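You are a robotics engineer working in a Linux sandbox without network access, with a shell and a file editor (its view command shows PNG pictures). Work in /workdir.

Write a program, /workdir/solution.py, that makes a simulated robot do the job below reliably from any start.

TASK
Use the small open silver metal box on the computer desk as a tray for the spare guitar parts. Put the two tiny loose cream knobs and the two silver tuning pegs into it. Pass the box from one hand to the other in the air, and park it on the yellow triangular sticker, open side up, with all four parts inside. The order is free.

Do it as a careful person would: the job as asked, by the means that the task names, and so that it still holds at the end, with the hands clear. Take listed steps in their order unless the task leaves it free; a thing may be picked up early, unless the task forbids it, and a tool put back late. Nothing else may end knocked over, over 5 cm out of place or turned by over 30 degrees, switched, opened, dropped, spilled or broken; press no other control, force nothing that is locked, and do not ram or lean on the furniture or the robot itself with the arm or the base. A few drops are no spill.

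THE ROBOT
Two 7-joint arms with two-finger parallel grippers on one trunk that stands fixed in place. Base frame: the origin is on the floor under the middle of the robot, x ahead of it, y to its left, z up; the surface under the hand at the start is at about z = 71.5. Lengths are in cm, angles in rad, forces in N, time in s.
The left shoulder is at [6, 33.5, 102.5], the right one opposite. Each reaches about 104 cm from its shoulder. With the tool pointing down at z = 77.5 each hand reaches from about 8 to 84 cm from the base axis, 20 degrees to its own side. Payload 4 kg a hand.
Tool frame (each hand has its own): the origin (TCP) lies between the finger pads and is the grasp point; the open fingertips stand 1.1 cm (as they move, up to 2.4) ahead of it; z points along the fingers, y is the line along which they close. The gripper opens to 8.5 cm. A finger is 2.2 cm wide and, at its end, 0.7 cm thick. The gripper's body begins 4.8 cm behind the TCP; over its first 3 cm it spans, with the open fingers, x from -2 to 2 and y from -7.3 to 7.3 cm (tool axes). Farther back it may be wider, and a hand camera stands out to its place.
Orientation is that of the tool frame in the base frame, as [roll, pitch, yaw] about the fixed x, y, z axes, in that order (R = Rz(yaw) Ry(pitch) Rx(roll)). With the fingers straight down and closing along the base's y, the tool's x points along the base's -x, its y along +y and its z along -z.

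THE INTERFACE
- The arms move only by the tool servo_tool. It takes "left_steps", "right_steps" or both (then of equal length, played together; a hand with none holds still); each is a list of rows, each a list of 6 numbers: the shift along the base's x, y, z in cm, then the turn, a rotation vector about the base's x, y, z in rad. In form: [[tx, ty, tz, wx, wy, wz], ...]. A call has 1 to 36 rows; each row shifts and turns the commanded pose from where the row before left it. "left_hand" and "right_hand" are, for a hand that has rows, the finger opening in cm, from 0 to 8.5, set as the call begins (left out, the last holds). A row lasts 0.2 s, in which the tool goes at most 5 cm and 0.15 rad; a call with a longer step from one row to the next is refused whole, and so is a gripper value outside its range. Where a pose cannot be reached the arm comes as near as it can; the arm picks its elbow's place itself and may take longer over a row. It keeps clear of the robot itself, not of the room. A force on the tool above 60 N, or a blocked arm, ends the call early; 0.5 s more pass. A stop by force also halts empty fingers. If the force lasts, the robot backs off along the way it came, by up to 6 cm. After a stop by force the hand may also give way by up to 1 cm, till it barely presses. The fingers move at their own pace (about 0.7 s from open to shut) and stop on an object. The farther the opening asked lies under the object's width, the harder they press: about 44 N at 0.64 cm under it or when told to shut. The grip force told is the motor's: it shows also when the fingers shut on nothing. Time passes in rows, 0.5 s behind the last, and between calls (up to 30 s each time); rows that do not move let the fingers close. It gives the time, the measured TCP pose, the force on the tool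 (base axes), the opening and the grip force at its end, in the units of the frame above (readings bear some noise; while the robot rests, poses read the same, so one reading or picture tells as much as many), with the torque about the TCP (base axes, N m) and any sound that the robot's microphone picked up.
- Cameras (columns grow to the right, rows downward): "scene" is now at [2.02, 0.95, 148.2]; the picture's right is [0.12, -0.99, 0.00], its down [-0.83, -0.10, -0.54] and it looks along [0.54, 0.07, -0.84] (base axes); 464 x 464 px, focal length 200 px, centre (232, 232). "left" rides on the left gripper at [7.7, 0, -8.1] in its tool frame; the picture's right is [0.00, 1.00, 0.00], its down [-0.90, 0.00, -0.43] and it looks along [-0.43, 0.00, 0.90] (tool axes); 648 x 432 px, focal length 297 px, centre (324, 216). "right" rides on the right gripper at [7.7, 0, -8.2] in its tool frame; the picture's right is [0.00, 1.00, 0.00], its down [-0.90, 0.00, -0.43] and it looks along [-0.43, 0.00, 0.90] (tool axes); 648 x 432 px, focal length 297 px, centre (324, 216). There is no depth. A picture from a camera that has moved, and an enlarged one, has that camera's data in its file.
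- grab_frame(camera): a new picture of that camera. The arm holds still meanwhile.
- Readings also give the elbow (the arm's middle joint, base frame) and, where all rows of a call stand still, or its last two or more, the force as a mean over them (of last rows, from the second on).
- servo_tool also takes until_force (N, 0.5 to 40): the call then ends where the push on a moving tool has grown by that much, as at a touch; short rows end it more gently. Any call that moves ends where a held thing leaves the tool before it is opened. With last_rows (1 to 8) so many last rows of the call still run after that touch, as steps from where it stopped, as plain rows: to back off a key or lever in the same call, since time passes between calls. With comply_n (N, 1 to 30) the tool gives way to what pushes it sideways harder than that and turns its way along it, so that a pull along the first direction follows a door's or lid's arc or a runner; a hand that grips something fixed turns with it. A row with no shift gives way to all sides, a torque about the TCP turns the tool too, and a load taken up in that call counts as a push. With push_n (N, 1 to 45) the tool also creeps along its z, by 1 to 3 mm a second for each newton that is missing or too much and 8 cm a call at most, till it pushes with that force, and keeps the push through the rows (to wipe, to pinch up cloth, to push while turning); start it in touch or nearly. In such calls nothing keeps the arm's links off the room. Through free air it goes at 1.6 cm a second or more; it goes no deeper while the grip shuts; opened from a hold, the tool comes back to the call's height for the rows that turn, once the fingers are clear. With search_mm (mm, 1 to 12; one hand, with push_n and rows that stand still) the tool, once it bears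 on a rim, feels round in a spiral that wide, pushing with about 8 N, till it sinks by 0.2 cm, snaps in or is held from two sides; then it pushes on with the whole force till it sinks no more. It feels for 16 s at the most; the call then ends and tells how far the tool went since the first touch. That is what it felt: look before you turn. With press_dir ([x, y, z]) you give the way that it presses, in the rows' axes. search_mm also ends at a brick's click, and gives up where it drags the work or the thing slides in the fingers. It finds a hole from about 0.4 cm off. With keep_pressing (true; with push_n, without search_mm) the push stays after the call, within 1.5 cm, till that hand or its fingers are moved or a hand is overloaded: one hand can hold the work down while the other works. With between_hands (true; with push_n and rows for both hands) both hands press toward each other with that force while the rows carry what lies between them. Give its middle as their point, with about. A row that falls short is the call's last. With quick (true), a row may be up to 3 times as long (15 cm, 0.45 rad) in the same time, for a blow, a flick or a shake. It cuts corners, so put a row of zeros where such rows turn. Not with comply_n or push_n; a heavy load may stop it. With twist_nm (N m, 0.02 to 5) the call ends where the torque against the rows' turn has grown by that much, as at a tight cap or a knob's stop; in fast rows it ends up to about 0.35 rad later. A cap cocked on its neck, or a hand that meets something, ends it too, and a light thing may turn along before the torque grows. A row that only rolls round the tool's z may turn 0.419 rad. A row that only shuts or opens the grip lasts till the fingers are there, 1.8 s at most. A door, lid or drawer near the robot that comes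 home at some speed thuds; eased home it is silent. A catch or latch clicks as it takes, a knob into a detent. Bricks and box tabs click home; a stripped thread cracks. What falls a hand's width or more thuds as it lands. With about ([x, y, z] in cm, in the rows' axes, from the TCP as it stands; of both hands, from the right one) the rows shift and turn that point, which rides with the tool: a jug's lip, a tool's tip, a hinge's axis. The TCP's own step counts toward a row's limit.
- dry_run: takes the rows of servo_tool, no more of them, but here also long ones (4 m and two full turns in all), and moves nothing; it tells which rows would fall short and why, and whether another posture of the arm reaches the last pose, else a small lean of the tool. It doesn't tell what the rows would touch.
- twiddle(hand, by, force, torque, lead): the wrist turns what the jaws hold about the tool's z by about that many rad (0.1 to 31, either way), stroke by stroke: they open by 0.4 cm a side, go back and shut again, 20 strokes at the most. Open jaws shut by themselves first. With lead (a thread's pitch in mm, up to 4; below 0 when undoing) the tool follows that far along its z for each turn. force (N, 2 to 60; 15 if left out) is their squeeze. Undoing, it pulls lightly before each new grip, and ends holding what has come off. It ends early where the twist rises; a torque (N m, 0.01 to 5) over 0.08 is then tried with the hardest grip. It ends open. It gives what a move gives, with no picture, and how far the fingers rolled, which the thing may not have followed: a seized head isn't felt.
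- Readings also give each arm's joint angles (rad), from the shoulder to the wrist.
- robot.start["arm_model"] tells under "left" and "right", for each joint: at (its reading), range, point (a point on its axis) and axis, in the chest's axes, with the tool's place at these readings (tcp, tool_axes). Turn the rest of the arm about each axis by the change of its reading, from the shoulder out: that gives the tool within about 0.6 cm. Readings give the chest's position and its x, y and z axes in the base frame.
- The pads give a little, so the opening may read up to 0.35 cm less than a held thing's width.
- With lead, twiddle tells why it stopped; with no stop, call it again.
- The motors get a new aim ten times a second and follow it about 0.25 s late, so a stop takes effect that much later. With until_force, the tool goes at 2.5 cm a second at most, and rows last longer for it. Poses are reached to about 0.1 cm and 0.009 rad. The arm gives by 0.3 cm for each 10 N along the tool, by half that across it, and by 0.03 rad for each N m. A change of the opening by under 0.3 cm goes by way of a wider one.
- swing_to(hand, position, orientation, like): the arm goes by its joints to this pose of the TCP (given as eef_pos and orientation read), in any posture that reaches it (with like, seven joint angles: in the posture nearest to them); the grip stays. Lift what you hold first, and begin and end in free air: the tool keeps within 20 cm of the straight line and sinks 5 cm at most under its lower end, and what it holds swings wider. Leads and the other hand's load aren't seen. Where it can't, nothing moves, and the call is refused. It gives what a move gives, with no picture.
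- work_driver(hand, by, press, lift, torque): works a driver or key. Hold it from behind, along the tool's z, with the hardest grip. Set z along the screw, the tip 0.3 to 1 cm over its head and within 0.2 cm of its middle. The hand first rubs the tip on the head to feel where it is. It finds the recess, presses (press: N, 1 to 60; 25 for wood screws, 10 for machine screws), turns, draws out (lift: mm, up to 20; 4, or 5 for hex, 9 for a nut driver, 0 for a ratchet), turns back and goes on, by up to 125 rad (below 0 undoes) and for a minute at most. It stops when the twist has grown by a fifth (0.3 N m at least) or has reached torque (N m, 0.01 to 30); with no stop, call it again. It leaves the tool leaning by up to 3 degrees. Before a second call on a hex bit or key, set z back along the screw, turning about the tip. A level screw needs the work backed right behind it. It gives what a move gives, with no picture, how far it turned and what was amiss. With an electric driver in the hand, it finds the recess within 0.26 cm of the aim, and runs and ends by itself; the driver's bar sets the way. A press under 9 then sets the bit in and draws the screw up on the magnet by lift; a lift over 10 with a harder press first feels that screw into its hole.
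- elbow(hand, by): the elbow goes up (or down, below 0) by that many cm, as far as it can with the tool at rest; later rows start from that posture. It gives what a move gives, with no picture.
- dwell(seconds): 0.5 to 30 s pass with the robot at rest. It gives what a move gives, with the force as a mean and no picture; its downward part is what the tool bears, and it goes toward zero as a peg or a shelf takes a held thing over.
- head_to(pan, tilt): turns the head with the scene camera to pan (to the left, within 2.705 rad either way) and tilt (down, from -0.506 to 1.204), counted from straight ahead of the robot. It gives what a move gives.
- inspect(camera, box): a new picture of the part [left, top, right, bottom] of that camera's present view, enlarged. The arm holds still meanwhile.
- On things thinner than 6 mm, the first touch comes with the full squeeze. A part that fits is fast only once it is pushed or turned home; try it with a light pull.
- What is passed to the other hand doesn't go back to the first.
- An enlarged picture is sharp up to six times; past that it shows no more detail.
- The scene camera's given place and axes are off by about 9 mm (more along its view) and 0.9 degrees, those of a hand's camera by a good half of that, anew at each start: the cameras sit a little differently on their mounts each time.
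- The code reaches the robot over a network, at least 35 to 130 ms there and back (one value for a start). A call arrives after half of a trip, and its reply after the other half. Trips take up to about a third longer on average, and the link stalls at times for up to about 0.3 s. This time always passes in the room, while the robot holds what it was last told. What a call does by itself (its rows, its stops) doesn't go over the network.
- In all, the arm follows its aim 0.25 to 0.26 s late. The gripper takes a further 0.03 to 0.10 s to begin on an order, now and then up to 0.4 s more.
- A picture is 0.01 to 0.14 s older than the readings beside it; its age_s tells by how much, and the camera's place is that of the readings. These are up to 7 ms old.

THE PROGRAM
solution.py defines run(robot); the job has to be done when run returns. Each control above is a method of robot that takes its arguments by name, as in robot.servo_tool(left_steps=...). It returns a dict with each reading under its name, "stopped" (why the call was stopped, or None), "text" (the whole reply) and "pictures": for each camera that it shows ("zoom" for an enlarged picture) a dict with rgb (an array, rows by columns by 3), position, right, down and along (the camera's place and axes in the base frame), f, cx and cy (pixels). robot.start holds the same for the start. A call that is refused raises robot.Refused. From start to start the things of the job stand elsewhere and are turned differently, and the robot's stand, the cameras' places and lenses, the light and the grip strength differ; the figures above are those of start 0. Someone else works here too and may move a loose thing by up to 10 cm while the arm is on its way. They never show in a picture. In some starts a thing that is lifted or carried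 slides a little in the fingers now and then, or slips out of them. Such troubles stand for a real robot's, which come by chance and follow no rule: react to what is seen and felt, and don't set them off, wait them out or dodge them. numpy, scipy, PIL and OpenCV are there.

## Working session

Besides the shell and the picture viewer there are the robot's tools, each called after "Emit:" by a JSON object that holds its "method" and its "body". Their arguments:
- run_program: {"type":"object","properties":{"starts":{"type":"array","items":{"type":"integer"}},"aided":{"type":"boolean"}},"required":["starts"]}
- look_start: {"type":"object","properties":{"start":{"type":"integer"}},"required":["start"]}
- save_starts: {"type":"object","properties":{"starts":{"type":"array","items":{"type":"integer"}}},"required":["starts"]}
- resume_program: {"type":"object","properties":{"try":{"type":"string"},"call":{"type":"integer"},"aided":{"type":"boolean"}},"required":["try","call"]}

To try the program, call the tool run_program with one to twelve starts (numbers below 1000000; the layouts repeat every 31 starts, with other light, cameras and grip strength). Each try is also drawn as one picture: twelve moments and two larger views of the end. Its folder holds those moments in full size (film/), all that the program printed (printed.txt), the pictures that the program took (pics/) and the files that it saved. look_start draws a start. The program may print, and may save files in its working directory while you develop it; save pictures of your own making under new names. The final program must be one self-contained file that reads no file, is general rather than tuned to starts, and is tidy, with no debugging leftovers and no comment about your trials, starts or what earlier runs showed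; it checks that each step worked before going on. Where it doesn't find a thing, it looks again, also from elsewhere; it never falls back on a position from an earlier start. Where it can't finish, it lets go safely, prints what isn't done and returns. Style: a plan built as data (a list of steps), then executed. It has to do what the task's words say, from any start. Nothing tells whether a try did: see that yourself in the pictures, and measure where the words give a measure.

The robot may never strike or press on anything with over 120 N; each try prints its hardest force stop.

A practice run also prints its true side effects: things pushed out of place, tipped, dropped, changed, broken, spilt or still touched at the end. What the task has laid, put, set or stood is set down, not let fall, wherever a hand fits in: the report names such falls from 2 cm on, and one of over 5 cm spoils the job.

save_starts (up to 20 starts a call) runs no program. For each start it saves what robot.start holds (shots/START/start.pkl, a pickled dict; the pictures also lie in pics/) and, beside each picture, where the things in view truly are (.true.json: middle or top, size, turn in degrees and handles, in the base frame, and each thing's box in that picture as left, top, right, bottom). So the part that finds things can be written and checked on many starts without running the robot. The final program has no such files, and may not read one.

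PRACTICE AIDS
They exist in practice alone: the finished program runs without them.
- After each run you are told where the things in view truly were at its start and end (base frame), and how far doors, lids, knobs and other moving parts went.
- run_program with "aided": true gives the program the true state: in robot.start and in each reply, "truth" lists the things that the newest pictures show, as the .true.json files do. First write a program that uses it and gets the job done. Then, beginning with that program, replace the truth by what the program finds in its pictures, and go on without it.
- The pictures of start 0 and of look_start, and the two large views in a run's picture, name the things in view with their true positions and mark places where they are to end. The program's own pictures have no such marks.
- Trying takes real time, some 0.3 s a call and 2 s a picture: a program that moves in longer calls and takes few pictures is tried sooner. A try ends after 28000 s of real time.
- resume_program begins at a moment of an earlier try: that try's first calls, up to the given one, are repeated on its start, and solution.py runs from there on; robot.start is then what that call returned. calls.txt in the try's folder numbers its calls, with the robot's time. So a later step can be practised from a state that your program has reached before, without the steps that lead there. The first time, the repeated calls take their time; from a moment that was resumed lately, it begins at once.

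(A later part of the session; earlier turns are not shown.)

Emit:
{"method": "run_program", "body": {"starts": [113,114,115,116,117,118,119,120,121,122,123,124]}}

```text
start 113: the program ran to its end; ended at 516 s after 205 calls; force stops 0; side effects: none; picture: runs/022_start113/film.png
truly, at the start (base frame, cm): spare guitar knob middle [65.3, -29.4, 82.3], turned -90.0 degrees; open pedal shell middle [43.4, -0.2, 73.3], turned -39.0 degrees; spare guitar knob middle [64.8, -31.1, 82.3], turned -90.0 degrees; spare tuning peg middle [47.6, 27.7, 73.0], turned 23.0 degrees; spare tuning peg middle [46.3, -10.4, 73.0], turned 32.0 degrees; triangle sticker middle [43.3, 37.0, 71.5], turned 169.0 degrees; microphone boom middle [44.1, -18.3, 95.0], turned to -0.0 degrees (shut 0.0, open 40.0); square monitor screen middle [71.4, -27.3, 100.8], turned to -0.1 degrees (shut -2.0, open 15.0); headphones middle [75.2, -22.2, 108.7], turned -126.0 degrees; wireless microphone middle [43.2, 4.6, 91.1], turned -90.0 degrees; square monitor power button middle [61.4, -38.4, 87.1], slid to -0.0 (shut 0.0, open 0.2); guitar pick middle [59.7, -18.0, 80.1], turned 10.0 degrees; pen cap middle [63.7, -26.8, 80.4], turned -36.0 degrees; guitar pick middle [62.1, -15.1, 80.1], turned -70.0 degrees; guitar pick middle [58.5, -34.8, 80.1], turned -20.0 degrees; ballpoint pen middle [66.5, -23.0, 80.4], turned -36.0 degrees
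truly, at the end (base frame, cm): spare guitar knob middle [45.3, 41.5, 72.9], turned 41.0 degrees; open pedal shell middle [43.4, 38.0, 73.4], turned -28.0 degrees; spare guitar knob middle [44.0, 39.4, 72.9], turned 13.0 degrees; spare tuning peg middle [42.0, 35.1, 73.5], turned 169.0 degrees; spare tuning peg middle [43.3, 37.5, 73.5], turned 168.0 degrees; triangle sticker middle [43.3, 37.0, 71.5], turned 169.0 degrees; mug middle [53.0, 65.0, 80.7], turned -90.0 degrees; control key middle [55.9, 30.9, 73.6], slid to -0.0 (shut 0.0, open 0.3); function key middle [56.0, 28.6, 73.6], slid to -0.0 (shut 0.0, open 0.3); shift key middle [57.8, 30.0, 73.7], slid to -0.0 (shut 0.0, open 0.3); alt key middle [56.1, 26.3, 73.6], slid to -0.0 (shut 0.0, open 0.3); caps lock key middle [59.6, 30.5, 73.8], slid to -0.0 (shut 0.0, open 0.3); string packet middle [42.0, 74.0, 76.3], turned -73.0 degrees; letter z key middle [57.9, 27.1, 73.7], slid to -0.0 (shut 0.0, open 0.3); letter a key middle [59.7, 28.0, 73.8], slid to -0.0 (shut 0.0, open 0.3); tab key middle [61.4, 30.8, 74.0], slid to -0.0 (shut 0.0, open 0.3)
truly, parts that move: microphone boom turns from 0 (shut) to 40 (open) degrees: -0 at the start, -0 to -0 on the way, -0 at the end; square monitor screen turns from -2 (shut) to 15 (open) degrees: -0.1 at the start, -0.2 to -0.1 on the way, -0.2 at the end; square monitor power button slides from 0 (shut) to 2 (open) mm: -0 at the start, -0 to -0 on the way, -0 at the end; lamp neck turns from -5 (shut) to 12 (open) degrees: 0 at the start, 0 to 0 on the way, 0 at the end; alt key slides from 0 (shut) to 3 (open) mm: -0 at the start, -0 to -0 on the way, -0 at the end; function key slides from 0 (shut) to 3 (open) mm: -0 at the start, -0 to -0 on the way,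 -0 at the end; letter x key slides from 0 (shut) to 3 (open) mm: -0 at the start, -0 to -0 on the way, -0 at the end; letter z key slides from 0 (shut) to 3 (open) mm: -0 at the start, -0 to -0 on the way, -0 at the end
the box stands on the sticker with all four parts in it
cpu 160 sim 505.6

start 114: the program ran to its end; ended at 533 s after 216 calls; force stops 0; side effects: none; picture: runs/022_start114/film.png
truly, at the start (base frame, cm): spare guitar knob middle [65.3, -34.4, 82.3], turned -90.0 degrees; open pedal shell middle [42.8, 17.2, 73.3], turned -122.0 degrees; spare guitar knob middle [64.8, -36.1, 82.3], turned -90.0 degrees; spare tuning peg middle [36.8, 4.3, 73.0], turned 83.0 degrees; spare tuning peg middle [45.7, -6.1, 73.0], turned -171.0 degrees; triangle sticker middle [42.4, 33.1, 71.5], turned 1.0 degrees; microphone boom middle [44.1, -23.3, 95.0], turned to -0.0 degrees (shut 0.0, open 40.0); wireless microphone middle [43.2, -0.4, 91.1], turned -90.0 degrees; square monitor screen middle [71.4, -32.3, 100.8], turned to -0.1 degrees (shut -2.0, open 15.0); guitar pick middle [59.7, -23.0, 80.1], turned 10.0 degrees; headphones middle [75.2, -27.2, 108.7], turned -126.0 degrees; guitar pick middle [62.1, -20.1, 80.1], turned -70.0 degrees; square monitor power button middle [61.4, -43.4, 87.1], slid to -0.0 (shut 0.0, open 0.2); pen cap middle [63.7, -31.8, 80.4], turned -36.0 degrees; guitar pick middle [58.5, -39.8, 80.1], turned -20.0 degrees; ballpoint pen middle [66.5, -28.0, 80.4], turned -36.0 degrees
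truly, at the end (base frame, cm): spare guitar knob middle [43.4, 32.6, 72.9], turned 19.0 degrees; open pedal shell middle [42.5, 32.3, 73.4], turned 151.0 degrees; spare guitar knob middle [44.3, 35.7, 72.9], turned 14.0 degrees; spare tuning peg middle [41.4, 30.0, 73.5], turned -153.0 degrees; spare tuning peg middle [42.1, 33.7, 73.5], turned -136.0 degrees; triangle sticker middle [42.4, 33.1, 71.5], turned 1.0 degrees; control key middle [55.9, 25.9, 73.6], slid to -0.0 (shut 0.0, open 0.3); mug middle [53.0, 60.0, 80.7], turned -90.0 degrees; function key middle [56.0, 23.6, 73.6], slid to -0.0 (shut 0.0, open 0.3); microphone boom middle [44.1, -23.3, 95.0], turned to -0.0 degrees (shut 0.0, open 40.0); shift key middle [57.8, 25.0, 73.7], slid to -0.0 (shut 0.0, open 0.3); alt key middle [56.1, 21.3, 73.6], slid to -0.0 (shut 0.0, open 0.3); caps lock key middle [59.6, 25.5, 73.8], slid to -0.0 (shut 0.0, open 0.3); letter z key middle [57.9, 22.1, 73.7], slid to -0.0 (shut 0.0, open 0.3); string packet middle [42.0, 69.0, 76.3], turned -73.0 degrees; letter a key middle [59.7, 23.0, 73.8], slid to -0.0 (shut 0.0, open 0.3)
truly, parts that move: microphone boom turns from 0 (shut) to 40 (open) degrees: -0 at the start, -0 to -0 on the way, -0 at the end; square monitor screen turns from -2 (shut) to 15 (open) degrees: -0.1 at the start, -0.1 to -0.1 on the way, -0.1 at the end; square monitor power button slides from 0 (shut) to 2 (open) mm: -0 at the start, -0 to -0 on the way, -0 at the end; lamp neck turns from -5 (shut) to 12 (open) degrees: 0 at the start, 0 to 0 on the way, 0 at the end; space key slides from 0 (shut) to 3 (open) mm: -0 at the start, -0 to -0 on the way, -0 at the end; letter b key slides from 0 (shut) to 3 (open) mm: -0 at the start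, -0 to -0 on the way, -0 at the end; alt key slides from 0 (shut) to 3 (open) mm: -0 at the start, -0 to -0 on the way, -0 at the end; letter v key slides from 0 (shut) to 3 (open) mm: -0 at the start, -0 to -0 on the way, -0 at the end
trouble in 'put the first knob into the box': the right hand shut to 0.01 cm at the knob
the box stands on the sticker with all four parts in it
cpu 214 sim 533.3

start 115: the program ran to its end; ended at 479 s after 190 calls; force stops 0; side effects: none; picture: runs/022_start115/film.png
truly, at the start (base frame, cm): spare guitar knob middle [70.3, -34.4, 82.3], turned -90.0 degrees; open pedal shell middle [44.3, 20.7, 73.3], turned -11.0 degrees; spare guitar knob middle [69.8, -36.1, 82.3], turned -90.0 degrees; spare tuning peg middle [52.4, 20.4, 73.0], turned 41.0 degrees; spare tuning peg middle [46.0, -0.3, 73.0], turned 107.0 degrees; triangle sticker middle [55.1, 33.2, 71.5], turned -90.0 degrees; wireless microphone middle [48.2, -0.4, 91.1], turned -90.0 degrees; alt key middle [61.1, 21.3, 73.6], slid to -0.0 (shut 0.0, open 0.3); function key middle [61.0, 23.6, 73.6], slid to -0.0 (shut 0.0, open 0.3); control key middle [60.9, 25.9, 73.6], slid to -0.0 (shut 0.0, open 0.3); letter z key middle [62.9, 22.1, 73.7], slid to -0.0 (shut 0.0, open 0.3); letter x key middle [62.9, 20.2, 73.7], slid to -0.0 (shut 0.0, open 0.3); letter c key middle [63.0, 18.4, 73.7], slid to -0.0 (shut 0.0, open 0.3); shift key middle [62.8, 25.0, 73.7], slid to -0.0 (shut 0.0, open 0.3); space key middle [61.4, 14.5, 73.5], slid to -0.0 (shut 0.0, open 0.3); letter v key middle [63.1, 16.6, 73.7], slid to -0.0 (shut 0.0, open 0.3)
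truly, at the end (base frame, cm): spare guitar knob middle [56.4, 36.8, 72.9], turned 36.0 degrees; open pedal shell middle [54.0, 33.2, 73.4], turned 144.0 degrees; spare guitar knob middle [55.0, 34.5, 72.9], turned 7.0 degrees; spare tuning peg middle [52.5, 30.2, 73.5], turned 166.0 degrees; spare tuning peg middle [53.7, 32.5, 73.5], turned 155.0 degrees; triangle sticker middle [55.1, 33.2, 71.5], turned -90.0 degrees; mug middle [58.0, 60.0, 80.7], turned -90.0 degrees; control key middle [60.9, 25.9, 73.6], slid to -0.0 (shut 0.0, open 0.3); function key middle [61.0, 23.6, 73.6], slid to -0.0 (shut 0.0, open 0.3); shift key middle [62.8, 25.0, 73.7], slid to -0.0 (shut 0.0, open 0.3); caps lock key middle [64.6, 25.5, 73.8], slid to -0.0 (shut 0.0, open 0.3); alt key middle [61.1, 21.3, 73.6], slid to -0.0 (shut 0.0, open 0.3); letter z key middle [62.9, 22.1, 73.7], slid to -0.0 (shut 0.0, open 0.3); tab key middle [66.4, 25.8, 74.0], slid to -0.0 (shut 0.0, open 0.3); letter a key middle [64.7, 23.0, 73.8], slid to -0.0 (shut 0.0, open 0.3); letter x key middle [62.9, 20.2, 73.7], slid to -0.0 (shut 0.0, open 0.3)
truly, parts that move: alt key slides from 0 (shut) to 3 (open) mm: -0 at the start, -0 to -0 on the way, -0 at the end; function key slides from 0 (shut) to 3 (open) mm: -0 at the start, -0 to -0 on the way, -0 at the end; control key slides from 0 (shut) to 3 (open) mm: -0 at the start, -0 to -0 on the way, -0 at the end; letter z key slides from 0 (shut) to 3 (open) mm: -0 at the start, -0 to -0 on the way, -0 at the end; letter x key slides from 0 (shut) to 3 (open) mm: -0 at the start, -0 to -0 on the way, -0 at the end; letter c key slides from 0 (shut) to 3 (open) mm: -0 at the start, -0 to -0 on the way, -0 at the end; shift key slides from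 0 (shut) to 3 (open) mm: -0 at the start, -0 to -0 on the way, -0 at the end; space key slides from 0 (shut) to 3 (open) mm: -0 at the start, -0 to -0 on the way, -0 at the end
the box stands on the sticker with all four parts in it
cpu 185 sim 478.6

start 116: the program ran to its end; ended at 533 s after 218 calls; force stops 0; side effects: none; picture: runs/022_start116/film.png
truly, at the start (base frame, cm): spare guitar knob middle [60.3, -34.4, 82.3], turned -90.0 degrees; open pedal shell middle [40.3, 12.9, 73.3], turned -172.0 degrees; spare guitar knob middle [59.8, -36.1, 82.3], turned -90.0 degrees; spare tuning peg middle [36.4, 24.8, 73.0], turned -32.0 degrees; spare tuning peg middle [37.9, -2.8, 73.0], turned -43.0 degrees; triangle sticker middle [45.1, 33.2, 71.5], turned -90.0 degrees; microphone boom middle [39.1, -23.3, 95.0], turned to -0.0 degrees (shut 0.0, open 40.0); wireless microphone middle [38.2, -0.4, 91.1], turned -90.0 degrees; headphones middle [70.2, -27.2, 108.7], turned -126.0 degrees; square monitor screen middle [66.4, -32.3, 100.8], turned to -0.1 degrees (shut -2.0, open 15.0); letter x key middle [52.9, 20.2, 73.7], slid to -0.0 (shut 0.0, open 0.3); letter z key middle [52.9, 22.1, 73.7], slid to -0.0 (shut 0.0, open 0.3); alt key middle [51.1, 21.3, 73.6], slid to -0.0 (shut 0.0, open 0.3); letter c key middle [53.0, 18.4, 73.7], slid to -0.0 (shut 0.0, open 0.3); letter s key middle [54.7, 21.2, 73.8], slid to -0.0 (shut 0.0, open 0.3); letter d key middle [54.8, 19.4, 73.8], slid to -0.0 (shut 0.0, open 0.3)
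truly, at the end (base frame, cm): spare guitar knob middle [46.3, 36.3, 72.9], turned 30.0 degrees; open pedal shell middle [43.8, 33.1, 73.4], turned -40.0 degrees; spare guitar knob middle [44.8, 34.3, 72.9], turned 1.0 degrees; spare tuning peg middle [41.6, 30.6, 73.5], turned -41.0 degrees; spare tuning peg middle [43.8, 32.2, 73.5], turned 142.0 degrees; triangle sticker middle [45.1, 33.2, 71.5], turned -90.0 degrees; mug middle [48.0, 60.0, 80.7], turned -90.0 degrees; control key middle [50.9, 25.9, 73.6], slid to -0.0 (shut 0.0, open 0.3); function key middle [51.0, 23.6, 73.6], slid to -0.0 (shut 0.0, open 0.3); shift key middle [52.8, 25.0, 73.7], slid to -0.0 (shut 0.0, open 0.3); caps lock key middle [54.6, 25.5, 73.8], slid to -0.0 (shut 0.0, open 0.3); alt key middle [51.1, 21.3, 73.6], slid to -0.0 (shut 0.0, open 0.3); letter z key middle [52.9, 22.1, 73.7], slid to -0.0 (shut 0.0, open 0.3); microphone boom middle [39.1, -23.3, 95.0], turned to -0.0 degrees (shut 0.0, open 40.0); tab key middle [56.4, 25.8, 74.0], slid to -0.0 (shut 0.0, open 0.3); letter a key middle [54.7, 23.0, 73.8], slid to -0.0 (shut 0.0, open 0.3)
truly, parts that move: microphone boom turns from 0 (shut) to 40 (open) degrees: -0 at the start, -0 to -0 on the way, -0 at the end; square monitor screen turns from -2 (shut) to 15 (open) degrees: -0.1 at the start, -0.1 to -0.1 on the way, -0.1 at the end; letter x key slides from 0 (shut) to 3 (open) mm: -0 at the start, -0 to -0 on the way, -0 at the end; letter z key slides from 0 (shut) to 3 (open) mm: -0 at the start, -0 to -0 on the way, -0 at the end; alt key slides from 0 (shut) to 3 (open) mm: -0 at the start, -0 to -0 on the way, -0 at the end; letter c key slides from 0 (shut) to 3 (open) mm: -0 at the start, -0 to -0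 on the way, -0 at the end; letter s key slides from 0 (shut) to 3 (open) mm: -0 at the start, -0 to -0 on the way, -0 at the end; letter d key slides from 0 (shut) to 3 (open) mm: -0 at the start, -0 to -0 on the way, -0 at the end
trouble in 'put the second peg into the box': the peg is no longer where it was seen
the box stands on the sticker with all four parts in it
cpu 184 sim 527.5

start 117: the program ran to its end; ended at 356 s after 158 calls; force stops 0; side effects: none; picture: runs/022_start117/film.png
truly, at the start (base frame, cm): spare guitar knob middle [70.3, -34.4, 82.3], turned -90.0 degrees; open pedal shell middle [48.5, -8.9, 73.3], turned -19.0 degrees; spare guitar knob middle [69.8, -36.1, 82.3], turned -90.0 degrees; spare tuning peg middle [46.9, 22.4, 73.0], turned -34.0 degrees; spare tuning peg middle [51.7, -21.9, 73.0], turned -127.0 degrees; triangle sticker middle [44.2, 33.3, 71.5], turned -89.0 degrees; microphone boom middle [49.1, -23.3, 95.0], turned to -0.0 degrees (shut 0.0, open 40.0); wireless microphone middle [48.2, -0.4, 91.1], turned -90.0 degrees; space key middle [61.4, 14.5, 73.5], slid to -0.0 (shut 0.0, open 0.3); square monitor screen middle [76.4, -32.3, 100.8], turned to -0.1 degrees (shut -2.0, open 15.0); second alt key middle [61.6, 7.7, 73.5], slid to -0.0 (shut 0.0, open 0.3); letter n key middle [63.2, 13.0, 73.7], slid to -0.0 (shut 0.0, open 0.3); letter m key middle [63.3, 11.1, 73.7], slid to -0.0 (shut 0.0, open 0.3); letter b key middle [63.2, 14.8, 73.7], slid to -0.0 (shut 0.0, open 0.3); comma key middle [63.4, 9.3, 73.7], slid to -0.0 (shut 0.0, open 0.3); letter v key middle [63.1, 16.6, 73.7], slid to -0.0 (shut 0.0, open 0.3)
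truly, at the end (base frame, cm): open pedal shell middle [48.9, -0.5, 73.3], turned -19.0 degrees; spare tuning peg middle [46.9, 22.4, 73.0], turned -34.0 degrees; spare tuning peg middle [51.7, -21.9, 73.0], turned -127.0 degrees; triangle sticker middle [44.2, 33.3, 71.5], turned -89.0 degrees; microphone boom middle [49.1, -23.3, 95.0], turned to -0.0 degrees (shut 0.0, open 40.0); microphone stand middle [48.0, -39.7, 88.7], turned -90.0 degrees
truly, parts that move: microphone boom turns from 0 (shut) to 40 (open) degrees: -0 at the start, -0 to -0 on the way, -0 at the end; space key slides from 0 (shut) to 3 (open) mm: -0 at the start, -0 to -0 on the way, -0 at the end; square monitor screen turns from -2 (shut) to 15 (open) degrees: -0.1 at the start, -0.1 to -0.1 on the way, -0.1 at the end; second alt key slides from 0 (shut) to 3 (open) mm: -0 at the start, -0 to -0 on the way, -0 at the end; letter n key slides from 0 (shut) to 3 (open) mm: -0 at the start, -0 to -0 on the way, -0 at the end; letter m key slides from 0 (shut) to 3 (open) mm: -0 at the start, -0 to -0 on the way, -0 at the end; letter b key slides from 0 (shut) to 3 (open) mm: -0 at the start, -0 to -0 on the way, -0 at the end; comma key slides from 0 (shut) to 3 (open) mm: -0 at the start, -0 to -0 on the way, -0 at the end
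trouble in 'pass the box from the right hand to the left': the left hand shut to 0.00 cm at the box
trouble in 'pass the box from the right hand to the left': the left hand shut to 0.01 cm at the box
trouble in 'pass the box from the right hand to the left': the left hand shut to 0.01 cm at the box
trouble in 'pass the box from the right hand to the left': the left hand shut to 0.00 cm at the box
trouble in 'pass the box from the right hand to the left': the left hand shut to 0.01 cm at the box
trouble in 'pass the box from the right hand to the left': the left hand shut to 0.00 cm at the box
trouble in 'pass the box from the right hand to the left': the left hand shut to 0.00 cm at the box
trouble in 'pass the box from the right hand to the left': the left hand shut to 0.00 cm at the box
not done: pass the box from the right hand to the left
not done: park the box on the sticker
not done: put the first knob into the box
not done: put the second knob into the box
not done: put the first peg into the box
not done: put the second peg into the box
not done: look the result over
cpu 62 sim 355.5

start 118: the program ran to its end; ended at 555 s after 218 calls; force stops 0; side effects: none; picture: runs/022_start118/film.png
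truly, at the start (base frame, cm): spare guitar knob middle [65.3, -34.4, 82.3], turned -90.0 degrees; open pedal shell middle [43.1, 12.9, 73.3], turned 116.0 degrees; spare guitar knob middle [64.8, -36.0, 82.3], turned -90.0 degrees; spare tuning peg middle [40.1, 3.8, 73.0], turned -150.0 degrees; spare tuning peg middle [45.9, -5.5, 73.0], turned -103.0 degrees; triangle sticker middle [42.4, 34.2, 71.5], turned -53.0 degrees; wireless microphone middle [43.2, -0.4, 91.1], turned -90.0 degrees; microphone stand middle [43.0, -39.7, 88.7], turned -90.0 degrees; space key middle [56.3, 14.5, 73.5], slid to -0.0 (shut 0.0, open 0.3); microphone boom middle [44.1, -23.3, 95.0], turned to -0.0 degrees (shut 0.0, open 40.0); second alt key middle [56.6, 7.7, 73.5], slid to -0.0 (shut 0.0, open 0.3); letter n key middle [58.2, 13.0, 73.7], slid to -0.0 (shut 0.0, open 0.3); letter b key middle [58.2, 14.8, 73.7], slid to -0.0 (shut 0.0, open 0.3); soda can middle [62.2, -50.5, 85.1], turned -95.0 degrees; letter m key middle [58.3, 11.2, 73.7], slid to -0.0 (shut 0.0, open 0.3); letter v key middle [58.1, 16.6, 73.7], slid to -0.0 (shut 0.0, open 0.3)
truly, at the end (base frame, cm): spare guitar knob middle [41.7, 33.6, 72.9], turned 15.0 degrees; open pedal shell middle [41.3, 32.9, 73.4], turned 153.0 degrees; spare guitar knob middle [43.1, 35.9, 72.9], turned 14.0 degrees; spare tuning peg middle [40.1, 30.0, 73.5], turned 157.0 degrees; spare tuning peg middle [40.5, 32.3, 73.5], turned 161.0 degrees; triangle sticker middle [42.4, 34.2, 71.5], turned -53.0 degrees; mug middle [53.0, 60.0, 80.7], turned -90.0 degrees; control key middle [55.9, 25.9, 73.6], slid to -0.0 (shut 0.0, open 0.3); microphone boom middle [44.1, -23.3, 95.0], turned to -0.0 degrees (shut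 0.0, open 40.0); function key middle [56.0, 23.6, 73.6], slid to -0.0 (shut 0.0, open 0.3); shift key middle [57.8, 25.0, 73.7], slid to -0.0 (shut 0.0, open 0.3); string packet middle [42.0, 69.0, 76.3], turned -73.0 degrees; alt key middle [56.1, 21.3, 73.6], slid to -0.0 (shut 0.0, open 0.3); caps lock key middle [59.6, 25.5, 73.8], slid to -0.0 (shut 0.0, open 0.3); letter z key middle [57.9, 22.1, 73.7], slid to -0.0 (shut 0.0, open 0.3); letter a key middle [59.7, 23.0, 73.8], slid to -0.0 (shut 0.0, open 0.3)
truly, parts that move: space key slides from 0 (shut) to 3 (open) mm: -0 at the start, -0 to -0 on the way, -0 at the end; microphone boom turns from 0 (shut) to 40 (open) degrees: -0 at the start, -0 to -0 on the way, -0 at the end; second alt key slides from 0 (shut) to 3 (open) mm: -0 at the start, -0 to -0 on the way, -0 at the end; letter n key slides from 0 (shut) to 3 (open) mm: -0 at the start, -0 to -0 on the way, -0 at the end; letter b key slides from 0 (shut) to 3 (open) mm: -0 at the start, -0 to -0 on the way, -0 at the end; letter m key slides from 0 (shut) to 3 (open) mm: -0 at the start, -0 to -0 on the way, -0 at the end; letter v key slides from 0 (shut) to 3 (open) mm: -0 at the start, -0 to -0 on the way, -0 at the end; square monitor power button slides from 0 (shut) to 2 (open) mm: -0 at the start, -0 to -0 on the way, -0 at the end
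trouble in 'put the first knob into the box': the right hand shut to 0.02 cm at the knob
the box stands on the sticker with all four parts in it
cpu 188 sim 552.7

start 119: the program ran to its end; ended at 459 s after 186 calls; force stops 0; side effects: none; picture: runs/022_start119/film.png
truly, at the start (base frame, cm): open pedal shell middle [41.1, 11.5, 73.3], turned -72.0 degrees; spare guitar knob middle [64.8, -36.1, 82.3], turned -90.0 degrees; spare tuning peg middle [43.7, 24.6, 73.0], turned -178.0 degrees; spare tuning peg middle [46.9, -2.3, 73.0], turned 159.0 degrees; triangle sticker middle [50.1, 33.2, 71.5], turned -90.0 degrees; microphone boom middle [44.1, -23.3, 95.0], turned to -0.0 degrees (shut 0.0, open 40.0); wireless microphone middle [43.2, -0.4, 91.1], turned -90.0 degrees; guitar pick middle [59.7, -23.0, 80.1], turned 10.0 degrees; square monitor screen middle [71.4, -32.3, 100.8], turned to -0.1 degrees (shut -2.0, open 15.0); guitar pick middle [62.1, -20.1, 80.1], turned -70.0 degrees; alt key middle [56.1, 21.3, 73.6], slid to -0.0 (shut 0.0, open 0.3); function key middle [56.0, 23.6, 73.6], slid to -0.0 (shut 0.0, open 0.3); control key middle [55.9, 25.9, 73.6], slid to -0.0 (shut 0.0, open 0.3); keypad period key middle [57.3, -11.2, 73.5], slid to -0.0 (shut 0.0, open 0.3); space key middle [56.4, 14.5, 73.5], slid to -0.0 (shut 0.0, open 0.3); keypad zero key middle [57.2, -8.5, 73.5], slid to -0.0 (shut 0.0, open 0.3)
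truly, at the end (base frame, cm): spare guitar knob middle [51.0, 36.4, 72.9], turned 39.0 degrees; open pedal shell middle [48.8, 33.2, 73.4], turned -33.0 degrees; spare guitar knob middle [49.9, 34.6, 72.9], turned 10.0 degrees; spare tuning peg middle [47.2, 30.4, 73.5], turned -37.0 degrees; spare tuning peg middle [48.4, 32.7, 73.5], turned 132.0 degrees; triangle sticker middle [50.1, 33.2, 71.5], turned -90.0 degrees; mug middle [53.0, 60.0, 80.7], turned -90.0 degrees; control key middle [55.9, 25.9, 73.6], slid to -0.0 (shut 0.0, open 0.3); function key middle [56.0, 23.6, 73.6], slid to -0.0 (shut 0.0, open 0.3); shift key middle [57.8, 25.0, 73.7], slid to -0.0 (shut 0.0, open 0.3); caps lock key middle [59.6, 25.5, 73.8], slid to -0.0 (shut 0.0, open 0.3); alt key middle [56.1, 21.3, 73.6], slid to -0.0 (shut 0.0, open 0.3); letter z key middle [57.9, 22.1, 73.7], slid to -0.0 (shut 0.0, open 0.3); tab key middle [61.4, 25.8, 74.0], slid to -0.0 (shut 0.0, open 0.3); letter a key middle [59.7, 23.0, 73.8], slid to -0.0 (shut 0.0, open 0.3); letter x key middle [57.9, 20.2, 73.7], slid to -0.0 (shut 0.0, open 0.3)
truly, parts that move: microphone boom turns from 0 (shut) to 40 (open) degrees: -0 at the start, -0 to -0 on the way, -0 at the end; square monitor screen turns from -2 (shut) to 15 (open) degrees: -0.1 at the start, -0.1 to -0.1 on the way, -0.1 at the end; alt key slides from 0 (shut) to 3 (open) mm: -0 at the start, -0 to -0 on the way, -0 at the end; function key slides from 0 (shut) to 3 (open) mm: -0 at the start, -0 to -0 on the way, -0 at the end; control key slides from 0 (shut) to 3 (open) mm: -0 at the start, -0 to -0 on the way, -0 at the end; keypad period key slides from 0 (shut) to 3 (open) mm: -0 at the start, -0 to -0 on the way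, -0 at the end; space key slides from 0 (shut) to 3 (open) mm: -0 at the start, -0 to -0 on the way, -0 at the end; keypad zero key slides from 0 (shut) to 3 (open) mm: -0 at the start, -0 to -0 on the way, -0 at the end
the box stands on the sticker with all four parts in it
cpu 179 sim 459.2

start 120: the program ran to its end; ended at 612 s after 249 calls; force stops 0; side effects: none; picture: runs/022_start120/film.png
truly, at the start (base frame, cm): open pedal shell middle [45.1, 10.2, 73.3], turned -16.0 degrees; spare tuning peg middle [35.7, 14.8, 73.0], turned 91.0 degrees; spare tuning peg middle [38.1, -7.9, 73.0], turned 51.0 degrees; triangle sticker middle [43.4, 35.0, 71.5], turned -94.0 degrees; wireless microphone middle [43.2, 4.6, 91.1], turned -90.0 degrees; space key middle [56.4, 19.5, 73.5], slid to -0.0 (shut 0.0, open 0.3); letter b key middle [58.2, 19.8, 73.7], slid to -0.0 (shut 0.0, open 0.3); letter v key middle [58.1, 21.6, 73.7], slid to -0.0 (shut 0.0, open 0.3); letter n key middle [58.2, 18.0, 73.7], slid to -0.0 (shut 0.0, open 0.3); letter c key middle [58.0, 23.4, 73.7], slid to -0.0 (shut 0.0, open 0.3); letter m key middle [58.3, 16.1, 73.7], slid to -0.0 (shut 0.0, open 0.3); alt key middle [56.1, 26.3, 73.6], slid to -0.0 (shut 0.0, open 0.3); letter g key middle [59.9, 20.8, 73.8], slid to -0.0 (shut 0.0, open 0.3); letter h key middle [60.0, 18.9, 73.8], slid to -0.0 (shut 0.0, open 0.3); letter x key middle [57.9, 25.2, 73.7], slid to -0.0 (shut 0.0, open 0.3); letter f key middle [59.9, 22.6, 73.8], slid to -0.0 (shut 0.0, open 0.3)
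truly, at the end (base frame, cm): spare guitar knob middle [44.4, 39.5, 72.9], turned 39.0 degrees; open pedal shell middle [42.5, 35.8, 73.4], turned -28.0 degrees; spare guitar knob middle [43.2, 37.4, 72.9], turned 15.0 degrees; spare tuning peg middle [41.9, 35.3, 73.5], turned 146.0 degrees; spare tuning peg middle [41.2, 32.9, 73.5], turned 166.0 degrees; triangle sticker middle [43.4, 35.0, 71.5], turned -94.0 degrees; control key middle [55.9, 30.9, 73.6], slid to -0.0 (shut 0.0, open 0.3); function key middle [56.0, 28.6, 73.6], slid to -0.0 (shut 0.0, open 0.3); shift key middle [57.8, 30.0, 73.7], slid to -0.0 (shut 0.0, open 0.3); mug middle [53.0, 65.0, 80.7], turned -90.0 degrees; alt key middle [56.1, 26.3, 73.6], slid to -0.0 (shut 0.0, open 0.3); caps lock key middle [59.6, 30.5, 73.8], slid to -0.0 (shut 0.0, open 0.3); letter z key middle [57.9, 27.1, 73.7], slid to -0.0 (shut 0.0, open 0.3); letter x key middle [57.9, 25.2, 73.7], slid to -0.0 (shut 0.0, open 0.3); letter a key middle [59.7, 28.0, 73.8], slid to -0.0 (shut 0.0, open 0.3); tab key middle [61.4, 30.8, 74.0], slid to -0.0 (shut 0.0, open 0.3)
truly, parts that move: space key slides from 0 (shut) to 3 (open) mm: -0 at the start, -0 to -0 on the way, -0 at the end; letter b key slides from 0 (shut) to 3 (open) mm: -0 at the start, -0 to -0 on the way, -0 at the end; letter v key slides from 0 (shut) to 3 (open) mm: -0 at the start, -0 to -0 on the way, -0 at the end; letter n key slides from 0 (shut) to 3 (open) mm: -0 at the start, -0 to -0 on the way, -0 at the end; letter c key slides from 0 (shut) to 3 (open) mm: -0 at the start, -0 to -0 on the way, -0 at the end; letter m key slides from 0 (shut) to 3 (open) mm: -0 at the start, -0 to -0 on the way, -0 at the end; alt key slides from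 0 (shut) to 3 (open) mm: -0 at the start, -0 to -0 on the way, -0 at the end; letter g key slides from 0 (shut) to 3 (open) mm: -0 at the start, -0 to -0 on the way, -0 at the end
trouble in 'put the first peg into the box': the left hand shut to 0.00 cm at the peg
trouble in 'put the second peg into the box': the peg slipped out of the left hand
the box stands on the sticker with all four parts in it
cpu 186 sim 607.9

start 121: the program ran to its end; ended at 465 s after 194 calls; force stops 0; side effects: none; picture: runs/022_start121/film.png
truly, at the start (base frame, cm): spare guitar knob middle [65.3, -34.4, 82.3], turned -90.0 degrees; open pedal shell middle [41.0, 8.6, 73.3], turned -66.0 degrees; spare guitar knob middle [64.8, -36.1, 82.3], turned -90.0 degrees; spare tuning peg middle [47.7, 22.7, 73.0], turned -167.0 degrees; spare tuning peg middle [43.2, -24.3, 73.0], turned 90.0 degrees; triangle sticker middle [50.1, 33.2, 71.5], turned -90.0 degrees; microphone boom middle [44.1, -23.3, 95.0], turned to -0.0 degrees (shut 0.0, open 40.0); wireless microphone middle [43.2, -0.4, 91.1], turned -90.0 degrees; square monitor screen middle [71.4, -32.3, 100.8], turned to -0.1 degrees (shut -2.0, open 15.0); guitar pick middle [59.7, -23.0, 80.1], turned 10.0 degrees; headphones middle [75.2, -27.2, 108.7], turned -126.0 degrees; square monitor power button middle [61.4, -43.4, 87.1], slid to -0.0 (shut 0.0, open 0.2); guitar pick middle [62.1, -20.1, 80.1], turned -70.0 degrees; pen cap middle [63.7, -31.8, 80.4], turned -36.0 degrees; guitar pick middle [58.5, -39.8, 80.1], turned -20.0 degrees; microphone stand middle [43.0, -39.7, 88.7], turned -90.0 degrees
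truly, at the end (base frame, cm): spare guitar knob middle [50.4, 35.7, 72.9], turned 37.0 degrees; open pedal shell middle [48.6, 32.7, 73.4], turned -33.0 degrees; spare guitar knob middle [49.3, 33.9, 72.9], turned 9.0 degrees; spare tuning peg middle [46.5, 29.7, 73.5], turned -59.0 degrees; spare tuning peg middle [47.9, 32.1, 73.5], turned -54.0 degrees; triangle sticker middle [50.1, 33.2, 71.5], turned -90.0 degrees; control key middle [55.9, 25.9, 73.6], slid to -0.0 (shut 0.0, open 0.3); mug middle [53.0, 60.0, 80.7], turned -90.0 degrees; function key middle [56.0, 23.6, 73.6], slid to -0.0 (shut 0.0, open 0.3); shift key middle [57.8, 25.0, 73.7], slid to -0.0 (shut 0.0, open 0.3); caps lock key middle [59.6, 25.5, 73.8], slid to -0.0 (shut 0.0, open 0.3); alt key middle [56.1, 21.3, 73.6], slid to -0.0 (shut 0.0, open 0.3); letter z key middle [57.9, 22.1, 73.7], slid to -0.0 (shut 0.0, open 0.3); tab key middle [61.4, 25.8, 74.0], slid to -0.0 (shut 0.0, open 0.3); letter a key middle [59.7, 23.0, 73.8], slid to -0.0 (shut 0.0, open 0.3); letter x key middle [57.9, 20.2, 73.7], slid to -0.0 (shut 0.0, open 0.3)
truly, parts that move: microphone boom turns from 0 (shut) to 40 (open) degrees: -0 at the start, -0 to -0 on the way, -0 at the end; square monitor screen turns from -2 (shut) to 15 (open) degrees: -0.1 at the start, -0.1 to -0.1 on the way, -0.1 at the end; square monitor power button slides from 0 (shut) to 2 (open) mm: -0 at the start, -0 to -0 on the way, -0 at the end; space key slides from 0 (shut) to 3 (open) mm: -0 at the start, -0 to -0 on the way, -0 at the end; second alt key slides from 0 (shut) to 3 (open) mm: -0 at the start, -0 to -0 on the way, -0 at the end; letter n key slides from 0 (shut) to 3 (open) mm: -0 at the start, -0 to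 -0 on the way, -0 at the end; letter m key slides from 0 (shut) to 3 (open) mm: -0 at the start, -0 to -0 on the way, -0 at the end; letter b key slides from 0 (shut) to 3 (open) mm: -0 at the start, -0 to -0 on the way, -0 at the end
the box stands on the sticker with all four parts in it
cpu 184 sim 464.9

start 122: the program ran to its end; ended at 510 s after 218 calls; force stops 0; side effects: none; picture: runs/022_start122/film.png
truly, at the start (base frame, cm): spare guitar knob middle [70.3, -34.4, 82.3], turned -90.0 degrees; open pedal shell middle [43.3, -6.4, 73.3], turned -169.0 degrees; spare guitar knob middle [69.8, -36.0, 82.3], turned -90.0 degrees; spare tuning peg middle [50.5, 15.2, 73.0], turned -17.0 degrees; spare tuning peg middle [52.0, -3.5, 73.0], turned -80.0 degrees; triangle sticker middle [49.1, 33.0, 71.5], turned -85.0 degrees; microphone boom middle [49.1, -23.3, 95.0], turned to -0.0 degrees (shut 0.0, open 40.0); wireless microphone middle [48.2, -0.4, 91.1], turned -90.0 degrees; guitar pick middle [64.7, -23.0, 80.1], turned 10.0 degrees; square monitor screen middle [76.4, -32.3, 100.8], turned to -0.1 degrees (shut -2.0, open 15.0); guitar pick middle [67.1, -20.1, 80.1], turned -70.0 degrees; microphone stand middle [48.0, -39.7, 88.7], turned -90.0 degrees; pen cap middle [68.7, -31.7, 80.4], turned -36.0 degrees; square monitor power button middle [66.4, -43.3, 87.1], slid to -0.0 (shut 0.0, open 0.2); headphones middle [80.3, -27.1, 108.7], turned -126.0 degrees; guitar pick middle [63.5, -39.8, 80.1], turned -20.0 degrees
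truly, at the end (base frame, cm): spare guitar knob middle [50.1, 36.0, 72.9], turned 37.0 degrees; open pedal shell middle [48.0, 32.8, 73.4], turned 148.0 degrees; spare guitar knob middle [48.8, 34.1, 72.9], turned 9.0 degrees; spare tuning peg middle [46.1, 29.9, 73.5], turned -46.0 degrees; spare tuning peg middle [47.6, 32.3, 73.5], turned -28.0 degrees; triangle sticker middle [49.1, 33.1, 71.5], turned -85.0 degrees; mug middle [58.0, 60.0, 80.7], turned -90.0 degrees; control key middle [60.9, 25.9, 73.6], slid to -0.0 (shut 0.0, open 0.3); function key middle [61.0, 23.6, 73.6], slid to -0.0 (shut 0.0, open 0.3); shift key middle [62.8, 25.0, 73.7], slid to -0.0 (shut 0.0, open 0.3); alt key middle [61.1, 21.3, 73.6], slid to -0.0 (shut 0.0, open 0.3); caps lock key middle [64.6, 25.5, 73.8], slid to -0.0 (shut 0.0, open 0.3); string packet middle [47.0, 69.0, 76.3], turned -73.0 degrees; letter z key middle [62.9, 22.1, 73.7], slid to -0.0 (shut 0.0, open 0.3); letter a key middle [64.7, 23.0, 73.8], slid to -0.0 (shut 0.0, open 0.3); tab key middle [66.4, 25.8, 74.0], slid to -0.0 (shut 0.0, open 0.3)
truly, parts that move: microphone boom turns from 0 (shut) to 40 (open) degrees: -0 at the start, -0 to -0 on the way, -0 at the end; square monitor screen turns from -2 (shut) to 15 (open) degrees: -0.1 at the start, -0.1 to -0.1 on the way, -0.1 at the end; square monitor power button slides from 0 (shut) to 2 (open) mm: -0 at the start, -0 to -0 on the way, -0 at the end; space key slides from 0 (shut) to 3 (open) mm: -0 at the start, -0 to -0 on the way, -0 at the end; alt key slides from 0 (shut) to 3 (open) mm: -0 at the start, -0 to -0 on the way, -0 at the end; function key slides from 0 (shut) to 3 (open) mm: -0 at the start, -0 to -0 on the way, -0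 at the end; letter v key slides from 0 (shut) to 3 (open) mm: -0 at the start, -0 to -0 on the way, -0 at the end; letter c key slides from 0 (shut) to 3 (open) mm: -0 at the start, -0 to -0 on the way, -0 at the end
trouble in 'park the box on the sticker': the box met something above the desk
trouble in 'park the box on the sticker': the box met something above the desk
the box stands on the sticker with all four parts in it
cpu 141 sim 505.8

start 123: the program ran to its end; ended at 2417 s after 1068 calls; force stops 0; side effects: amp knob on the floor; picture: runs/022_start123/film.png
truly, at the start (base frame, cm): spare guitar knob middle [70.3, -34.4, 82.3], turned -90.0 degrees; open pedal shell middle [46.0, 3.7, 73.3], turned 56.0 degrees; spare guitar knob middle [69.8, -36.1, 82.3], turned -90.0 degrees; spare tuning peg middle [43.4, 16.5, 73.0], turned -128.0 degrees; spare tuning peg middle [44.1, -14.1, 73.0], turned 107.0 degrees; triangle sticker middle [47.6, 30.2, 71.5], turned 1.0 degrees; microphone boom middle [49.1, -23.3, 95.0], turned to -0.0 degrees (shut 0.0, open 40.0); wireless microphone middle [48.2, -0.4, 91.1], turned -90.0 degrees; square monitor screen middle [76.4, -32.3, 100.8], turned to -0.1 degrees (shut -2.0, open 15.0); microphone stand middle [48.0, -39.7, 88.7], turned -90.0 degrees; headphones middle [80.2, -27.2, 108.7], turned -126.0 degrees; guitar pick middle [64.7, -23.0, 80.1], turned 10.0 degrees; pen cap middle [68.7, -31.8, 80.4], turned -36.0 degrees; guitar pick middle [67.1, -20.1, 80.1], turned -70.0 degrees; space key middle [61.4, 14.5, 73.5], slid to -0.0 (shut 0.0, open 0.3); ballpoint pen middle [71.5, -28.0, 80.4], turned -36.0 degrees
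truly, at the end (base frame, cm): open pedal shell middle [47.5, 29.0, 73.4], turned -33.0 degrees; spare guitar knob middle [49.7, 32.1, 72.9], turned -3.0 degrees; spare tuning peg middle [45.8, 26.3, 73.5], turned 171.0 degrees; spare tuning peg middle [47.1, 29.2, 73.5], turned -159.0 degrees; triangle sticker middle [47.6, 30.2, 71.5], turned 1.0 degrees; control key middle [60.9, 25.9, 73.6], slid to -0.0 (shut 0.0, open 0.3); function key middle [61.0, 23.6, 73.6], slid to -0.0 (shut 0.0, open 0.3); shift key middle [62.8, 25.0, 73.7], slid to -0.0 (shut 0.0, open 0.3); alt key middle [61.1, 21.3, 73.6], slid to -0.0 (shut 0.0, open 0.3); letter z key middle [62.9, 22.1, 73.7], slid to -0.0 (shut 0.0, open 0.3); caps lock key middle [64.6, 25.5, 73.8], slid to -0.0 (shut 0.0, open 0.3); letter x key middle [62.9, 20.2, 73.7], slid to -0.0 (shut 0.0, open 0.3); letter a key middle [64.7, 23.0, 73.8], slid to -0.0 (shut 0.0, open 0.3); mug middle [58.0, 60.0, 80.7], turned -90.0 degrees; tab key middle [66.4, 25.8, 74.0], slid to -0.0 (shut 0.0, open 0.3); letter c key middle [63.0, 18.4, 73.7], slid to -0.0 (shut 0.0, open 0.3)
truly, parts that move: microphone boom turns from 0 (shut) to 40 (open) degrees: -0 at the start, -0 to -0 on the way, -0 at the end; square monitor screen turns from -2 (shut) to 15 (open) degrees: -0.1 at the start, -0.1 to -0.1 on the way, -0.1 at the end; space key slides from 0 (shut) to 3 (open) mm: -0 at the start, -0 to -0 on the way, -0 at the end; alt key slides from 0 (shut) to 3 (open) mm: -0 at the start, -0 to -0 on the way, -0 at the end; function key slides from 0 (shut) to 3 (open) mm: -0 at the start, -0 to -0 on the way, -0 at the end; control key slides from 0 (shut) to 3 (open) mm: -0 at the start, -0 to -0 on the way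, -0 at the end; shift key slides from 0 (shut) to 3 (open) mm: -0 at the start, -0 to -0 on the way, -0 at the end; letter z key slides from 0 (shut) to 3 (open) mm: -0 at the start, -0 to -0 on the way, -0 at the end
trouble in 'put the first knob into the box': the knob slipped out of the right hand
trouble in 'find what has slipped out of a hand': the knob was not found
trouble in 'put the first knob into the box': the right hand shut to 0.00 cm at the knob
trouble in 'put the second knob into the box': the knob was not found
trouble in 'put the second knob into the box': the knob was not found
trouble in 'put the second knob into the box': the knob was not found
trouble in 'put the second knob into the box': the knob was not found
trouble in 'put the second knob into the box': the knob was not found
trouble in 'put the second knob into the box': the knob was not found
trouble in 'put the second knob into the box': the knob was not found
trouble in 'put the second knob into the box': the knob was not found
trouble in 'put the second peg into the box': the peg slipped out of the left hand
not done: put the second knob into the box
cpu 696 sim 2411.3

start 124: the program ran to its end; ended at 485 s after 202 calls; force stops 0; side effects: none; picture: runs/022_start124/film.png
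truly, at the start (base frame, cm): open pedal shell middle [46.0, 9.5, 73.3], turned -38.0 degrees; spare guitar knob middle [69.8, -36.1, 82.3], turned -90.0 degrees; spare tuning peg middle [45.1, 19.9, 73.0], turned -38.0 degrees; spare tuning peg middle [50.0, -9.1, 73.0], turned 115.0 degrees; triangle sticker middle [47.9, 33.6, 71.5], turned -168.0 degrees; wireless microphone middle [48.2, -0.4, 91.1], turned -90.0 degrees; microphone stand middle [48.0, -39.7, 88.7], turned -90.0 degrees; microphone boom middle [49.1, -23.3, 95.0], turned to -0.0 degrees (shut 0.0, open 40.0); screw clamp middle [40.3, -38.8, 70.5], turned -82.0 degrees; alt key middle [61.1, 21.3, 73.6], slid to -0.0 (shut 0.0, open 0.3); function key middle [61.0, 23.6, 73.6], slid to -0.0 (shut 0.0, open 0.3); control key middle [60.9, 25.9, 73.6], slid to -0.0 (shut 0.0, open 0.3); space key middle [61.4, 14.5, 73.5], slid to -0.0 (shut 0.0, open 0.3); letter z key middle [62.9, 22.1, 73.7], slid to -0.0 (shut 0.0, open 0.3); letter x key middle [62.9, 20.2, 73.7], slid to -0.0 (shut 0.0, open 0.3); shift key middle [62.8, 25.0, 73.7], slid to -0.0 (shut 0.0, open 0.3)
truly, at the end (base frame, cm): spare guitar knob middle [49.9, 38.0, 72.9], turned 41.0 degrees; open pedal shell middle [47.8, 34.7, 73.4], turned -31.0 degrees; spare guitar knob middle [48.5, 36.0, 72.9], turned 10.0 degrees; spare tuning peg middle [46.0, 31.7, 73.5], turned -39.0 degrees; spare tuning peg middle [47.0, 34.1, 73.5], turned 149.0 degrees; triangle sticker middle [47.9, 33.6, 71.5], turned -168.0 degrees; mug middle [58.0, 60.0, 80.7], turned -90.0 degrees; control key middle [60.9, 25.9, 73.6], slid to -0.0 (shut 0.0, open 0.3); string packet middle [47.0, 69.0, 76.3], turned -73.0 degrees; function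 key middle [61.0, 23.6, 73.6], slid to -0.0 (shut 0.0, open 0.3); shift key middle [62.8, 25.0, 73.7], slid to -0.0 (shut 0.0, open 0.3); alt key middle [61.1, 21.3, 73.6], slid to -0.0 (shut 0.0, open 0.3); caps lock key middle [64.6, 25.5, 73.8], slid to -0.0 (shut 0.0, open 0.3); letter z key middle [62.9, 22.1, 73.7], slid to -0.0 (shut 0.0, open 0.3); microphone boom middle [49.1, -23.3, 95.0], turned to -0.0 degrees (shut 0.0, open 40.0); tab key middle [66.4, 25.8, 74.0], slid to -0.0 (shut 0.0, open 0.3)
truly, parts that move: microphone boom turns from 0 (shut) to 40 (open) degrees: -0 at the start, -0 to -0 on the way, -0 at the end; alt key slides from 0 (shut) to 3 (open) mm: -0 at the start, -0 to -0 on the way, -0 at the end; function key slides from 0 (shut) to 3 (open) mm: -0 at the start, -0 to -0 on the way, -0 at the end; control key slides from 0 (shut) to 3 (open) mm: -0 at the start, -0 to -0 on the way, -0 at the end; space key slides from 0 (shut) to 3 (open) mm: -0 at the start, -0 to -0 on the way, -0 at the end; letter z key slides from 0 (shut) to 3 (open) mm: -0 at the start, -0 to -0 on the way, -0 at the end; letter x key slides from 0 (shut) to 3 (open) mm: -0 at the start, -0 to -0 on the way, -0 at the end; shift key slides from 0 (shut) to 3 (open) mm: -0 at the start, -0 to -0 on the way, -0 at the end
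the box stands on the sticker with all four parts in it
cpu 137 sim 484.4
```

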